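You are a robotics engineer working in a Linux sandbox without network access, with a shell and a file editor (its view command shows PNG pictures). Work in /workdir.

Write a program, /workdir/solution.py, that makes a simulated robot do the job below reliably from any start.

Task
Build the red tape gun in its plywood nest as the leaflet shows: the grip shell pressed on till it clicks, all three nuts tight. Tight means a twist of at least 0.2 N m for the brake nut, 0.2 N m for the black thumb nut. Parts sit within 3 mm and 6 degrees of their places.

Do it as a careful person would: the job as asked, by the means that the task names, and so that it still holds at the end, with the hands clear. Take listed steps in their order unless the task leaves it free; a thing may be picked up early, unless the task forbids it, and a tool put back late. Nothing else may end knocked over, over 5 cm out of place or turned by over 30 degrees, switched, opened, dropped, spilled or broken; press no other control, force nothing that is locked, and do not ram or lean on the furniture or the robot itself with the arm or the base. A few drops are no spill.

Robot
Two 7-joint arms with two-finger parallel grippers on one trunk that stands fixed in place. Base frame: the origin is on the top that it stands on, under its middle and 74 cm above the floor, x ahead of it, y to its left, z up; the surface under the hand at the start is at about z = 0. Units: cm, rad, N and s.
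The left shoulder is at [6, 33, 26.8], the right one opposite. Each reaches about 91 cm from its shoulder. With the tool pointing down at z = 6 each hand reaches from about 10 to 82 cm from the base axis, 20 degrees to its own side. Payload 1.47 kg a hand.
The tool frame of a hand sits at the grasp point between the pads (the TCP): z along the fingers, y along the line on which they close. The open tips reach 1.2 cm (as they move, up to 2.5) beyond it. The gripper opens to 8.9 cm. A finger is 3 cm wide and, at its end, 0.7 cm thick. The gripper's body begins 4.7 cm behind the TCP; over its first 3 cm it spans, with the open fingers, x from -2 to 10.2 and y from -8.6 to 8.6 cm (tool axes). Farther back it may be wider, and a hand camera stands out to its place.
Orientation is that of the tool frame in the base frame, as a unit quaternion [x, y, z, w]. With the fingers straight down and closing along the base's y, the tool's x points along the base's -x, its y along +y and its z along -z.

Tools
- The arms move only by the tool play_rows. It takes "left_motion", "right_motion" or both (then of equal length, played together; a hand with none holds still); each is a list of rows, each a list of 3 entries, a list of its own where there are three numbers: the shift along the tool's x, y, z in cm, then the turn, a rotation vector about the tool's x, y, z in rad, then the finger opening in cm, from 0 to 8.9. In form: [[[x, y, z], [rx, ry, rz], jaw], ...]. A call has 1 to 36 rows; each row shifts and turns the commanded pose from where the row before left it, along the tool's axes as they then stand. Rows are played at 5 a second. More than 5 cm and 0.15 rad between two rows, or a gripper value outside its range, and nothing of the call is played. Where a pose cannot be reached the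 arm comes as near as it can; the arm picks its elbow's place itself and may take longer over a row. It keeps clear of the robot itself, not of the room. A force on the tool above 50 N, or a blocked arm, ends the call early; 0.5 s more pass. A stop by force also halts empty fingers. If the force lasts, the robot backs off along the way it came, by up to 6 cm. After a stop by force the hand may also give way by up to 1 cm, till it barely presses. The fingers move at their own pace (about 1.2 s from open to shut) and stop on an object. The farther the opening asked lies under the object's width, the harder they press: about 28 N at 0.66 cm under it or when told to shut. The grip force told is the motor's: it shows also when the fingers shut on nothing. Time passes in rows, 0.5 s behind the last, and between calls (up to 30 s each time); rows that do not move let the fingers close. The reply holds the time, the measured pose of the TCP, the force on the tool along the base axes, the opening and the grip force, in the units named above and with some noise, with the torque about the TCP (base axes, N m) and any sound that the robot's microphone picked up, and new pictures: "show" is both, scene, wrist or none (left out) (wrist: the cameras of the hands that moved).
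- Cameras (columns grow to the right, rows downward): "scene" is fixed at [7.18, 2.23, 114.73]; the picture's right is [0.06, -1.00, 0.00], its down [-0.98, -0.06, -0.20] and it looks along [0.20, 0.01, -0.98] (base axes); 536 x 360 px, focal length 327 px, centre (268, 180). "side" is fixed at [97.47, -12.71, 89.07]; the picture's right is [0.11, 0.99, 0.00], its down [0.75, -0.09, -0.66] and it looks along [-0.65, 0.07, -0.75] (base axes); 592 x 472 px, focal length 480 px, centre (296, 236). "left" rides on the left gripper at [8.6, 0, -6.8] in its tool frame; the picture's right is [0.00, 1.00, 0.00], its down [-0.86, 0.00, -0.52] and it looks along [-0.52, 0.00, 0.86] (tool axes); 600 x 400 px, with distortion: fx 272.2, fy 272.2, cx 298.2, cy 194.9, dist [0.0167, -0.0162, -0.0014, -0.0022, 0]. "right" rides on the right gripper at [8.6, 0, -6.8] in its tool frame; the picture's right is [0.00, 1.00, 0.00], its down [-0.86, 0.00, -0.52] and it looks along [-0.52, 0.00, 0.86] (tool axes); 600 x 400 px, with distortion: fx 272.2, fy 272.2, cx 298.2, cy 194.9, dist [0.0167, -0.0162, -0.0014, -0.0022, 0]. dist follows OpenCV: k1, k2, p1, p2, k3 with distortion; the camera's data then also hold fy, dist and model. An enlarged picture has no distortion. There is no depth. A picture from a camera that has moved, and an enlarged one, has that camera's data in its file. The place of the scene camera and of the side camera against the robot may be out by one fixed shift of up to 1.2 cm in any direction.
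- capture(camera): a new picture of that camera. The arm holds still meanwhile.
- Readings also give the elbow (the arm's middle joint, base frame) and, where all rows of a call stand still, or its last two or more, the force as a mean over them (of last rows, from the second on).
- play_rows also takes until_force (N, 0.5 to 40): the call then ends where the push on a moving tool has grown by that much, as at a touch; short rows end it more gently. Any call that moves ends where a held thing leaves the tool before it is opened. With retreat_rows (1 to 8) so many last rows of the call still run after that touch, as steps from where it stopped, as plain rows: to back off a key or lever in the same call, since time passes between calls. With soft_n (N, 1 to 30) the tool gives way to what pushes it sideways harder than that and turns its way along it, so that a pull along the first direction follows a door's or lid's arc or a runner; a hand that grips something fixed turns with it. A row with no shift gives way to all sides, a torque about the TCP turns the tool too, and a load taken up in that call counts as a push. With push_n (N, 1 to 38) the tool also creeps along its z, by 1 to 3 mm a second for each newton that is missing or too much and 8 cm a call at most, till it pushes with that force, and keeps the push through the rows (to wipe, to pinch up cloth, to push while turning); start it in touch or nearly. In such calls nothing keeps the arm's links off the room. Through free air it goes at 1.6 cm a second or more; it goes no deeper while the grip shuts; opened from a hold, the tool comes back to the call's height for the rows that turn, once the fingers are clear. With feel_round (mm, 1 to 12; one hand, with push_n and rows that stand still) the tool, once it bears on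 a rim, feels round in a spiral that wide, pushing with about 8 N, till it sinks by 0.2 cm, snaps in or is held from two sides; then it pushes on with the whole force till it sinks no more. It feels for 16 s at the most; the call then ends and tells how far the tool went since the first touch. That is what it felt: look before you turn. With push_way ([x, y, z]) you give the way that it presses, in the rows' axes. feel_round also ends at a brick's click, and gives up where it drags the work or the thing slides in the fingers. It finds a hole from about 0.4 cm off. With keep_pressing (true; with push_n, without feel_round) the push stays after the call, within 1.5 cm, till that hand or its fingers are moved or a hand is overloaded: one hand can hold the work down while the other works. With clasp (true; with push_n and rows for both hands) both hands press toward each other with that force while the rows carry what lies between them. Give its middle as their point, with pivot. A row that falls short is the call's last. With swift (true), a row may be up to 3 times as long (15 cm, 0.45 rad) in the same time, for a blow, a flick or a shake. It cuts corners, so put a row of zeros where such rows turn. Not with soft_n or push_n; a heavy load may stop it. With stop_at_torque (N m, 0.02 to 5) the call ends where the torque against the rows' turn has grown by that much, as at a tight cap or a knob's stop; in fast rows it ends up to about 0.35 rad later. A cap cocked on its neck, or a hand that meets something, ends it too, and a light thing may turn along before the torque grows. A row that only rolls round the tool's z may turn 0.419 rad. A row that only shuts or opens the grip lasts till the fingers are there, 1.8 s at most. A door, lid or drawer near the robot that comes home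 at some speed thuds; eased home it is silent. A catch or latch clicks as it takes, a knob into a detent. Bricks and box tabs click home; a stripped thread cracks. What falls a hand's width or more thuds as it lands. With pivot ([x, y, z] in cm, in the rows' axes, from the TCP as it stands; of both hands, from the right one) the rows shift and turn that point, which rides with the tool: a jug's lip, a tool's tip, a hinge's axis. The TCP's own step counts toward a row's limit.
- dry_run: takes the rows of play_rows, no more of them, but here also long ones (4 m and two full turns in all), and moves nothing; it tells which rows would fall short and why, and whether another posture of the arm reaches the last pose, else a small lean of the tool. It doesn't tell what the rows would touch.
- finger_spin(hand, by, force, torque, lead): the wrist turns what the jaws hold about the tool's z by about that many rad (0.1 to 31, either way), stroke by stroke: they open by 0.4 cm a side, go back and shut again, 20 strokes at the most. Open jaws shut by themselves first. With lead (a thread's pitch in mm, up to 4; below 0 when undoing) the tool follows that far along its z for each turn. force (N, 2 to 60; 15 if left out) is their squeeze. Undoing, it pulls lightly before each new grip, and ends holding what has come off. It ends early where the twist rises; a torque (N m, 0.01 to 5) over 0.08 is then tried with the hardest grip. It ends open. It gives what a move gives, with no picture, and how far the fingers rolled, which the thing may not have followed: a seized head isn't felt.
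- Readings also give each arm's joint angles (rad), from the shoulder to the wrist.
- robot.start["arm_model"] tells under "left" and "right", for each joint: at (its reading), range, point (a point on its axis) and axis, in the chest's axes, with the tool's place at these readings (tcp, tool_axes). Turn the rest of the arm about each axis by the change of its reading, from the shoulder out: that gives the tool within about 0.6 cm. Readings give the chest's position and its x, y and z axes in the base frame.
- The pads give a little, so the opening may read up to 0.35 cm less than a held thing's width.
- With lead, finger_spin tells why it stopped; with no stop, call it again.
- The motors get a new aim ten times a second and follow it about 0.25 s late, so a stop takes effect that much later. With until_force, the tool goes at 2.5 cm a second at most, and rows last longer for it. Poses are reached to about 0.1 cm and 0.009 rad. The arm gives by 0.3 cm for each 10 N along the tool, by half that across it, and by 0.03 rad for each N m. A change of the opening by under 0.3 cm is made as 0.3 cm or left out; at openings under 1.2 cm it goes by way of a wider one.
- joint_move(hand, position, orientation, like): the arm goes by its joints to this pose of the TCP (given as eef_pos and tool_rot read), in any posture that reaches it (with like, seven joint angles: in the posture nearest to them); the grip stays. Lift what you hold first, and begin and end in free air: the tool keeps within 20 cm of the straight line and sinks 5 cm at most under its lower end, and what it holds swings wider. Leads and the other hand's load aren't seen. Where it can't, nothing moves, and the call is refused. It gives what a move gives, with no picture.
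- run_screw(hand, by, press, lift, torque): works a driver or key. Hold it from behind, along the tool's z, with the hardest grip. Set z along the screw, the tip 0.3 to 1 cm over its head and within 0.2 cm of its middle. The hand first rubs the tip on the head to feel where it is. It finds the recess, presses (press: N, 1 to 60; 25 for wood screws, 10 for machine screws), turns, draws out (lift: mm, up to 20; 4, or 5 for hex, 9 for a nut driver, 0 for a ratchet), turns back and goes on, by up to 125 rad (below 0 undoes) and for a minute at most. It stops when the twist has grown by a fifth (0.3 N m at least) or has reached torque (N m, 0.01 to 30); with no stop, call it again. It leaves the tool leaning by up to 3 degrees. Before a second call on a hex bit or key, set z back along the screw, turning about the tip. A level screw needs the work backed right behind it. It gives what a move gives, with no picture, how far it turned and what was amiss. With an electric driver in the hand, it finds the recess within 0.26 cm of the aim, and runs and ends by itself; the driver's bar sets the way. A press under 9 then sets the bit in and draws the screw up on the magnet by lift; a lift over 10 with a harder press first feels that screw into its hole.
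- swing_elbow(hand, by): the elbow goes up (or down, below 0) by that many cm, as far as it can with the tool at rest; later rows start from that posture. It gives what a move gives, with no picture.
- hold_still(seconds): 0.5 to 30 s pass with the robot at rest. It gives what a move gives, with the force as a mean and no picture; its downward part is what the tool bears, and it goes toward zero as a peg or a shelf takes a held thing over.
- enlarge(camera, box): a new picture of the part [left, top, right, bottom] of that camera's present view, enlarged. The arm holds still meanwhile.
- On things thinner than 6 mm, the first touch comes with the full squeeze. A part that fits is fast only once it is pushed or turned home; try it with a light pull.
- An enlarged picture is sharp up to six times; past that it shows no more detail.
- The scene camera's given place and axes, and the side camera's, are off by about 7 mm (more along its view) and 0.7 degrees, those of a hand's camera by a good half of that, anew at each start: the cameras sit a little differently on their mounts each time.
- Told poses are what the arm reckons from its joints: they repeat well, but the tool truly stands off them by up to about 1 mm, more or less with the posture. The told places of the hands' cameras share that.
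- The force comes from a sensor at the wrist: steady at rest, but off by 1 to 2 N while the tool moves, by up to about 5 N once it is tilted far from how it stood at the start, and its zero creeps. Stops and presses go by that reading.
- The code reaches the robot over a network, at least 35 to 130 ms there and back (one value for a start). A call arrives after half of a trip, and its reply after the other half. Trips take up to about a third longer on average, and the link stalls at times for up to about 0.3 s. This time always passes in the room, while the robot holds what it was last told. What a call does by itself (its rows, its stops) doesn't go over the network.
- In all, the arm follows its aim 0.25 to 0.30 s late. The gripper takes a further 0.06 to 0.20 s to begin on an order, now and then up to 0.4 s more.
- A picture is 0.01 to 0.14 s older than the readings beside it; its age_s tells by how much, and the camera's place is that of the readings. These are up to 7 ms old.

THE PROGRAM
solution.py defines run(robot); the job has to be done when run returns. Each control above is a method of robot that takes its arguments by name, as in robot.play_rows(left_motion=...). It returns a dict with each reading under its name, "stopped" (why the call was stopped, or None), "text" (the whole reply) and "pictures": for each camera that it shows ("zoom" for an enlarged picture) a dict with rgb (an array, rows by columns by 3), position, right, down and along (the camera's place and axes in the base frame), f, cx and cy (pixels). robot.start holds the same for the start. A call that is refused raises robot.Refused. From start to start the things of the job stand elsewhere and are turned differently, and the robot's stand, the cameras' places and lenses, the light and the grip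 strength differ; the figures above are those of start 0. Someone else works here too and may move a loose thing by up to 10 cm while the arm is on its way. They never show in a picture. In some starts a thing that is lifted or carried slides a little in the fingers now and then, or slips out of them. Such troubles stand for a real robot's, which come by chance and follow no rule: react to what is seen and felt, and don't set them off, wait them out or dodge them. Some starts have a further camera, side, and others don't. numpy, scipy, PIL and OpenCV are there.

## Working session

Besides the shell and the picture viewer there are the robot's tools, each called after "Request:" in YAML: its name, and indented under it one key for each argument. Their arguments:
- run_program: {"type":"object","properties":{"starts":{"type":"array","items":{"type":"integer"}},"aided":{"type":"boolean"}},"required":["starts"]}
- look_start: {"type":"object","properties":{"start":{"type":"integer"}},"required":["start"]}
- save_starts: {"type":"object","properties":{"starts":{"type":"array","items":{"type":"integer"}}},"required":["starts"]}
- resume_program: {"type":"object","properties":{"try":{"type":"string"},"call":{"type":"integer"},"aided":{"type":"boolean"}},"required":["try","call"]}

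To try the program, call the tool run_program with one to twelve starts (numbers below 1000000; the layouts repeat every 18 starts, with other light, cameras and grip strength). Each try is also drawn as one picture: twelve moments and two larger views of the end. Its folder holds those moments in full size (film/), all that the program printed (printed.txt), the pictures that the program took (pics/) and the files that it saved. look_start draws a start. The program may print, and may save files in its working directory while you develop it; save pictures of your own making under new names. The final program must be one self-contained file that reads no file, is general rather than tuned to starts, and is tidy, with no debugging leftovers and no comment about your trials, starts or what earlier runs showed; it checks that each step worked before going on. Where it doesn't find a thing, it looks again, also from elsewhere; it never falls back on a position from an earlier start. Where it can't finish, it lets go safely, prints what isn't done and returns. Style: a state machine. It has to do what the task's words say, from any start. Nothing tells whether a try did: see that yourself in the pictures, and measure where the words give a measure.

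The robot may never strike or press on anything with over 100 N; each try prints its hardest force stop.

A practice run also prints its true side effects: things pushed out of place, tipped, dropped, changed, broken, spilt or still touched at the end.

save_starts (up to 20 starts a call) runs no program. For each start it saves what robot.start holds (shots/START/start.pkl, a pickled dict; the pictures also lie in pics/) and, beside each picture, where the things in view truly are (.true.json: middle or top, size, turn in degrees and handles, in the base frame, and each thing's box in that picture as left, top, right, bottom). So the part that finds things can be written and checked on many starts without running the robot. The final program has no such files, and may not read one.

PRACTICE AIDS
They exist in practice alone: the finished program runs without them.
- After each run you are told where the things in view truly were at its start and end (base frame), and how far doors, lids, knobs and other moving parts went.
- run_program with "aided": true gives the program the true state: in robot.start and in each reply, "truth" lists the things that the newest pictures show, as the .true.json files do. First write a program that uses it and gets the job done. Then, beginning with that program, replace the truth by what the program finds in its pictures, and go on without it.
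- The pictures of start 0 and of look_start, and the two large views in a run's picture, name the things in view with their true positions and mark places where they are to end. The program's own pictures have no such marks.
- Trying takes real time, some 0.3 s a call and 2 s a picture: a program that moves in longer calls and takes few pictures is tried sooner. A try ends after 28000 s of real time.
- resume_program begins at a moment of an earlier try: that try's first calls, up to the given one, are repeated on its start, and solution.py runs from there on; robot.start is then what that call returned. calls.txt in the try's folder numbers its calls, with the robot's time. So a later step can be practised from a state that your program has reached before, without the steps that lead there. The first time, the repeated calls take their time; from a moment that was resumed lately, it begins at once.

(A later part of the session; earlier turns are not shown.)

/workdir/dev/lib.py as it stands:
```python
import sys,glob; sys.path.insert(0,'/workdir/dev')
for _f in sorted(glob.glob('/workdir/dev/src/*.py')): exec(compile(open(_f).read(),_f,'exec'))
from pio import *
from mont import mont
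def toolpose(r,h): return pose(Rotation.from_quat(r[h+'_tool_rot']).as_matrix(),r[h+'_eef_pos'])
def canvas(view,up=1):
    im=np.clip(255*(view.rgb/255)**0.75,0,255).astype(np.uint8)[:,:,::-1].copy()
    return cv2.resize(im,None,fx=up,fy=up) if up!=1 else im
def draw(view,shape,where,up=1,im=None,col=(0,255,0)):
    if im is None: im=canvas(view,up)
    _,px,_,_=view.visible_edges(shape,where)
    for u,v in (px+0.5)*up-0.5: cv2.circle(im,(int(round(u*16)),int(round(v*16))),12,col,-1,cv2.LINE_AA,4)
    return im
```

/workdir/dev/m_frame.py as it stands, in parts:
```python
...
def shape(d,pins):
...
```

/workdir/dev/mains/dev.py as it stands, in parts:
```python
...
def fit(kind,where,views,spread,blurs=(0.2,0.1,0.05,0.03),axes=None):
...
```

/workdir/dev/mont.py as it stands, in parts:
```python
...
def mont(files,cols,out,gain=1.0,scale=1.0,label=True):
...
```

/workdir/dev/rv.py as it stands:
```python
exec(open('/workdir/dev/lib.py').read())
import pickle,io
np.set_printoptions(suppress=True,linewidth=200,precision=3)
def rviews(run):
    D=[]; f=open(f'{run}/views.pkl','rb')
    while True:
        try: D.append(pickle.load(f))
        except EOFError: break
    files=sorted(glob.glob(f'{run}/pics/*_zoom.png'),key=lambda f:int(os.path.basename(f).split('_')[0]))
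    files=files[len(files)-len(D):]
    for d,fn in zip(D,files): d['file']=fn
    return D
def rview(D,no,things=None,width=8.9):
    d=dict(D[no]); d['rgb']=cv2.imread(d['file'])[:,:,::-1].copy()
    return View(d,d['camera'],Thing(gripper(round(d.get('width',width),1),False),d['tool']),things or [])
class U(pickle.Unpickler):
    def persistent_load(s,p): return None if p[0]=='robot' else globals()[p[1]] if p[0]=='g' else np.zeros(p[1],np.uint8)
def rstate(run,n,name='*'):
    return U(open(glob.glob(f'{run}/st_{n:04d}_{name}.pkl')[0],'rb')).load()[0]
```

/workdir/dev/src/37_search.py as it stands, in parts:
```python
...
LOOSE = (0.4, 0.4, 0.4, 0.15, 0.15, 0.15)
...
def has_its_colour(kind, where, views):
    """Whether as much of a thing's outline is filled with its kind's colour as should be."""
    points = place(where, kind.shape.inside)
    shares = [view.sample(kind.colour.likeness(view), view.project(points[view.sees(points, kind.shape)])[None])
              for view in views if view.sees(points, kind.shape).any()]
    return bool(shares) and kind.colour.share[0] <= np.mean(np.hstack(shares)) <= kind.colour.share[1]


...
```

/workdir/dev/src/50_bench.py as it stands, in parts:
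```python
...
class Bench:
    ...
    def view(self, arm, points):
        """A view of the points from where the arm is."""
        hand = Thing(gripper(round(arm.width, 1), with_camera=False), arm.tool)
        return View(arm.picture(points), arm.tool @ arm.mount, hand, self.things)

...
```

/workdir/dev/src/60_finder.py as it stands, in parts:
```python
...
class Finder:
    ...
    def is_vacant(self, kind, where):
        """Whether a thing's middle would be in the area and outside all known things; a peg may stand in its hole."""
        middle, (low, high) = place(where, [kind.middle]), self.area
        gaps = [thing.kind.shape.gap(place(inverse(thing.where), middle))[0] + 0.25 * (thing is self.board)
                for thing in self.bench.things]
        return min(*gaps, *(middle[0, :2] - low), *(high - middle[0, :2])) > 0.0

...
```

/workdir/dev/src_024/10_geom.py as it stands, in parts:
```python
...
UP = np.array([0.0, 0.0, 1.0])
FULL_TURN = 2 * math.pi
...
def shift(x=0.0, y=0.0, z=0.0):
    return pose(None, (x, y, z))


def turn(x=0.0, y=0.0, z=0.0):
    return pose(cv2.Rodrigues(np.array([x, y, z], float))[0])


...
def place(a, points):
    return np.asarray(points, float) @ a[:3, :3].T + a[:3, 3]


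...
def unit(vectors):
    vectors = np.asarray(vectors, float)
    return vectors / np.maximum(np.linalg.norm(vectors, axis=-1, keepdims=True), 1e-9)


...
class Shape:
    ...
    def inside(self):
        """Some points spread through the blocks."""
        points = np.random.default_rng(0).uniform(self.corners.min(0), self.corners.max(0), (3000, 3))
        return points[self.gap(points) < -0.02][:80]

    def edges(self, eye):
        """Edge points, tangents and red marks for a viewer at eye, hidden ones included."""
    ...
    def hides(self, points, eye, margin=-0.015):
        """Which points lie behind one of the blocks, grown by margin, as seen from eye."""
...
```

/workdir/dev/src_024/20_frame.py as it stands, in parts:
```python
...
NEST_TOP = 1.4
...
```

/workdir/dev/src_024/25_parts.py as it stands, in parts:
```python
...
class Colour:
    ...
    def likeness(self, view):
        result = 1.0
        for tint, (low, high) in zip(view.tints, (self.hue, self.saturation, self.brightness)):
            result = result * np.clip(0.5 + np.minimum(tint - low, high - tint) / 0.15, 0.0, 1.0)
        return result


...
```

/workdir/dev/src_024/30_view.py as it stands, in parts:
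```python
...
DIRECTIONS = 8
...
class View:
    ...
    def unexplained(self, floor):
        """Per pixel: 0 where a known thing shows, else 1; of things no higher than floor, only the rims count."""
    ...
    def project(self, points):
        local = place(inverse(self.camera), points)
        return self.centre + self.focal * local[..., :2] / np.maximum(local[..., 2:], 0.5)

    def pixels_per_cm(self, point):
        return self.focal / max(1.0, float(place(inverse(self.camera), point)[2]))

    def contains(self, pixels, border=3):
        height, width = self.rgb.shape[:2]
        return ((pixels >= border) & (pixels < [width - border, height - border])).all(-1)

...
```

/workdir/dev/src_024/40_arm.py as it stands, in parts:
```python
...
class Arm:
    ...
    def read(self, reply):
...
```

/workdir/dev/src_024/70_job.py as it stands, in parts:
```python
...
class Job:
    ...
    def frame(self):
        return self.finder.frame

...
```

View /tmp/m.png

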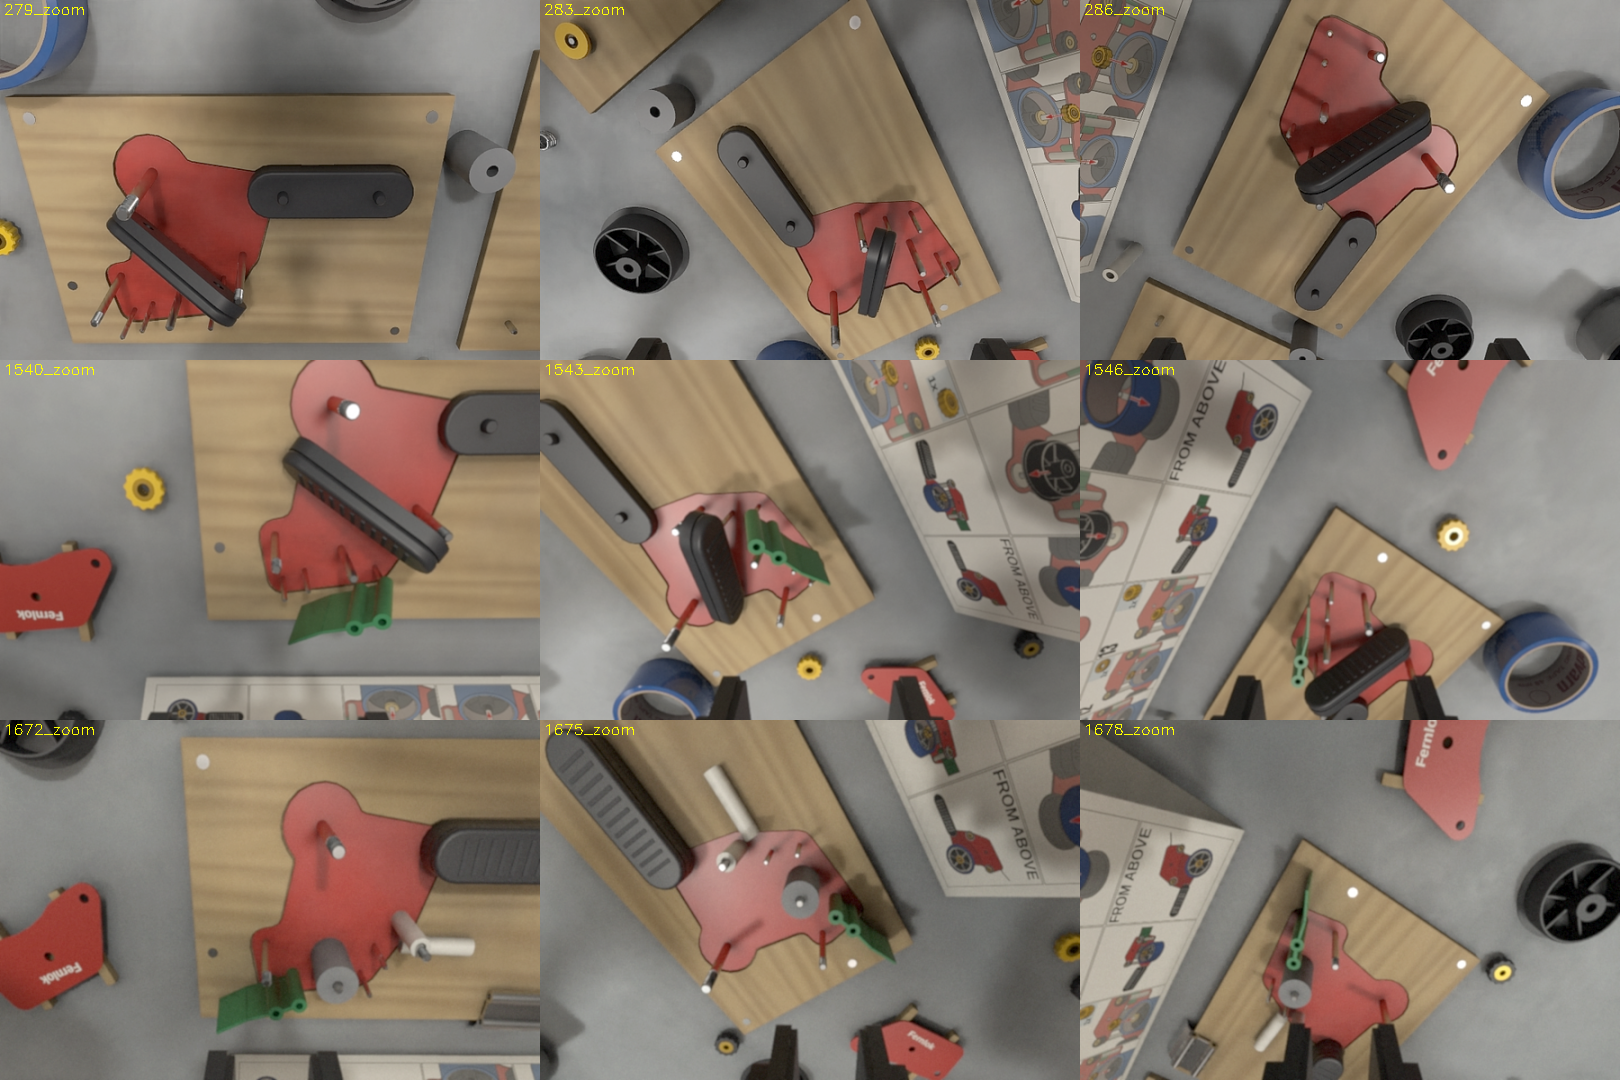

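```bash
cd /workdir; cat > dev/exp/tumble.py <<'E'
def responses(view, size, masked=True):
    key=(size,masked)
    if key not in view.responses:
        _, cosine, sine = view.edge_field * (view.unexplained(NEST_TOP) if masked else 1)
        disc = cv2.getStructuringElement(cv2.MORPH_ELLIPSE, (2 * size - 1, 2 * size - 1))
        layers = []
        for angle in np.arange(DIRECTIONS) * FULL_TURN / DIRECTIONS:
            layer = cv2.dilate(np.maximum(0, cosine * math.cos(angle) + sine * math.sin(angle)) ** 2, disc)
            layer -= cv2.blur(layer, (6 * size + 9, 6 * size + 9))
            layers.append(np.round(100 * layer).astype(np.int8))
        view.responses[key] = np.array(layers)
    return view.responses[key]

@functools.lru_cache(maxsize=None)
def outline(kind, direction):
    eye = kind.middle + 30.0 * unit(direction)
    points, tangents, _ = kind.shape.edges(eye)
    seen = np.flatnonzero(~kind.shape.hides(points, eye))
    pick = seen[np.linspace(0, len(seen) - 1, 60).astype(int)]
    return points[pick] - kind.middle, tangents[pick]

def all_attitudes(kind):
    step = min(0.45, PAR['step'] / kind.radius)
    most = math.pi / 2 if kind.two_way else math.pi
    for tilt in np.linspace(0.0, most, math.ceil(most / step) + 1):
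        for yaw in np.linspace(0.0, FULL_TURN, max(1, math.ceil(FULL_TURN * math.sin(tilt) / step)), endpoint=False):
            for spin in np.linspace(0.0, kind.period, max(1, round(kind.period / step)), endpoint=False):
                yield turn(z=yaw) @ turn(x=tilt) @ turn(z=spin)
PAR=dict(step=1.1,tol=0.7,top=30,col=0.5)
class Scan:
    def __init__(self, kind, view, centres, cell):
        self.kind,self.view,self.centre=kind,view,centres.mean(0)
        self.stride=max(1,round(PAR['tol']*cell*view.pixels_per_cm(self.centre)))
        s=self.stride
        colour=kind.colour.likeness(view)*view.unexplained(NEST_TOP)
        colour=np.round(100*(cv2.blur(colour,(s,s))-cv2.blur(colour,(8*s+9,8*s+9)))).astype(np.int8)
        layers=np.concatenate([responses(view,s),colour[None]])[:,::s,::s]
        spots=np.round(view.project(centres)/s).astype(int)
        self.margin=math.ceil(1.5*kind.radius/(PAR['tol']*cell))+2
        spots=np.clip(spots,-self.margin,np.array(layers.shape[:0:-1])+self.margin)
        low=spots.min(0); self.spots=tuple((spots-low).T[::-1]); size=np.ptp(spots,axis=0)+1
        pad=2*self.margin+1
        self.windows=np.lib.stride_tricks.sliding_window_view(np.pad(layers,((0,0),(pad,pad),(pad,pad))),size[::-1],(1,2))
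        self.origin=low+pad-view.project(self.centre)/s
    def __call__(self,R):
        eye=unit((self.view.camera[:3,3]-self.centre)@R)
        points,tangents=outline(self.kind,tuple(np.round(5*eye).astype(int)))
        points=np.vstack([points,points+0.01*tangents,self.kind.shape.inside[:NIN]-self.kind.middle])
        px=self.view.project(self.centre+points@R.T)
        al=px[60:120]-px[:60]
        d=np.round(np.arctan2(-al[:,0],al[:,1])*DIRECTIONS/math.pi).astype(int)%DIRECTIONS
        u,v=np.round(self.origin+np.vstack([px[:60],px[120:]])/self.stride).astype(int).T
        d=np.r_[d,np.full(len(u)-60,DIRECTIONS)]
        return self.windows[d,v,u].sum(0,dtype=np.int16)[self.spots]
NIN=20
def tumbled(kind, views, centre, reach, rise=2.0):
    cell=0.07*kind.radius+0.15
    st=lambda r: np.arange(-r,r+cell/2,cell)
    centres=centre+np.array(list(itertools.product(st(reach),st(reach),st(rise))))
    views=[v for v in views if v.contains(v.project(centre),-20)]
    scans=[Scan(kind,v,centres,cell) for v in views]
    trials=[]
    for att in all_attitudes(kind):
        R=att[:3,:3]
        total=sum(s(R) for s in scans)*(centres[:,2]+((kind.shape.corners-kind.middle)@R[2]).min()>-0.5)
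        i=total.argmax(); trials.append((total[i]/len(scans)/6000,shift(*centres[i])@att@shift(*-kind.middle)))
    return sorted(trials,key=lambda t:-t[0])
def refine(kind,views,trials,n):
    out=[]
    for c,w in trials[:n]:
        w,s=fit(kind,w,views,LOOSE,(0.4,0.25,0.15,0.09,0.07)); out.append((s,c,w))
    return out
E
cat > dev/t_tumble.py <<'E'
exec(open('/workdir/dev/rv.py').read()); exec(open('/workdir/dev/exp/tumble.py').read())
import time
CASES=[('runs/025_start4',237,(64,65,66),(36.9,-1.0,4.9)),('runs/025_start4',1465,(361,362,363),(43.2,-2.0,6.2)),('runs/025_start2',1591,(458,459,460),(39.6,6.3,2.0)),('runs/024_start13',219,(61,62,63),(37.8,-12.3,2.9))]
ims=[]
for run,n,vs,tr in CASES:
    D=rviews(run); j=rstate(run,n); f=j.finder; part=j.part; kind=part.kind
    j.bench.things.remove(part)
    views=[rview(D,i,j.bench.things) for i in vs]
    t=time.time(); T=[]
    c=place(j.frame.where,(6.5,1.5,0))
    for z in (2.2,6.0): T+=tumbled(kind,views,c+z*UP,8.0)
    T.sort(key=lambda t:-t[0]); t1=time.time()
    R=refine(kind,views,T,30)
    print(kind.name,tr,len(T),round(t1-t,1),round(time.time()-t1,1))
    for k in np.argsort([-r[0] for r in R])[:4]:
        s,c_,w=R[k]; print('  ',k,round(s,2),round(c_,2),place(w,kind.middle),w[2,:3],has_its_colour(kind,w,views),f.is_vacant(kind,w))
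    w=max(R,key=lambda r:r[0])[2]; ims+=[draw(v,kind.shape,w) for v in views]
mont(ims,3,'/tmp/m.png',1.0,0.7)
E
python dev/t_tumble.py
```

```text
grip shell (36.9, -1.0, 4.9) 12580 7.9 2.1
   23 0.58 0.23 [36.823 -1.006  4.908] [0.441 0.847 0.298] True True
   9 0.58 0.24 [36.824 -1.004  4.911] [0.441 0.847 0.298] True True
   3 0.57 0.26 [36.826 -1.003  4.914] [0.441 0.846 0.299] True True
   2 0.57 0.26 [36.829 -1.     4.923] [0.441 0.846 0.301] True True
tape wiper (43.2, -2.0, 6.2) 9024 7.4 2.6
   0 0.57 0.3 [43.271 -1.997  6.208] [-0.246  0.013  0.969] True True
   6 0.45 0.2 [43.23  -2.02   6.199] [-0.245 -0.    -0.97 ] True True
   9 0.4 0.2 [41.815  1.503  7.152] [ 0.242 -0.001  0.97 ] True True
   26 0.39 0.19 [43.545 -2.007  6.237] [-0.204  0.11   0.973] True True
spacer sleeve (39.6, 6.3, 2.0) 98 0.4 1.3
   6 0.36 0.21 [39.329  6.551  1.228] [-0.031  0.951  0.308] True False
   7 0.35 0.21 [40.083  6.705  4.128] [0.135 0.654 0.745] True True
   5 0.33 0.22 [39.559  6.213  2.416] [0.001 0.981 0.193] True True
   11 0.3 0.18 [39.63   6.286  1.848] [0.033 0.998 0.062] True True
grip shell (37.8, -12.3, 2.9) 12580 7.2 2.0
   27 0.46 0.23 [ 37.952 -12.375   3.013] [-0.001  1.     0.027] True True
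   15 0.39 0.24 [ 37.904 -12.485   2.773] [0.068 0.998 0.004] True True
   2 0.37 0.26 [ 37.948 -12.443   3.403] [0.09  0.996 0.001] True True
   11 0.36 0.25 [ 37.97  -12.448   3.419] [0.093 0.996 0.003] True True
```

```bash
cd /workdir; ls; wc -l dev/src/*.py; ls runs | tail -30
```

```text
all_truth.txt
dev
pics
runs
shots
show.py
solution.py
start0
   222 dev/src/10_geom.py
    47 dev/src/20_frame.py
   266 dev/src/25_parts.py
   158 dev/src/30_view.py
    38 dev/src/35_fit.py
   119 dev/src/37_search.py
   199 dev/src/40_arm.py
   163 dev/src/50_bench.py
   167 dev/src/55_grasp.py
   211 dev/src/60_finder.py
   526 dev/src/70_job.py
  2116 total
016_start1
016_start2
016_start3
016_start4
016_start5
016_start8
017_start4
018_start4
019_start1
019_start3
019_start6
019_start8
020_start1
020_start3
020_start6
020_start8
021_start6
022_start1
023_start16
023_start6
023_start7
023_start9
024_start13
024_start14
024_start16
024_start7
025_start10
025_start2
025_start4
025_start5
```

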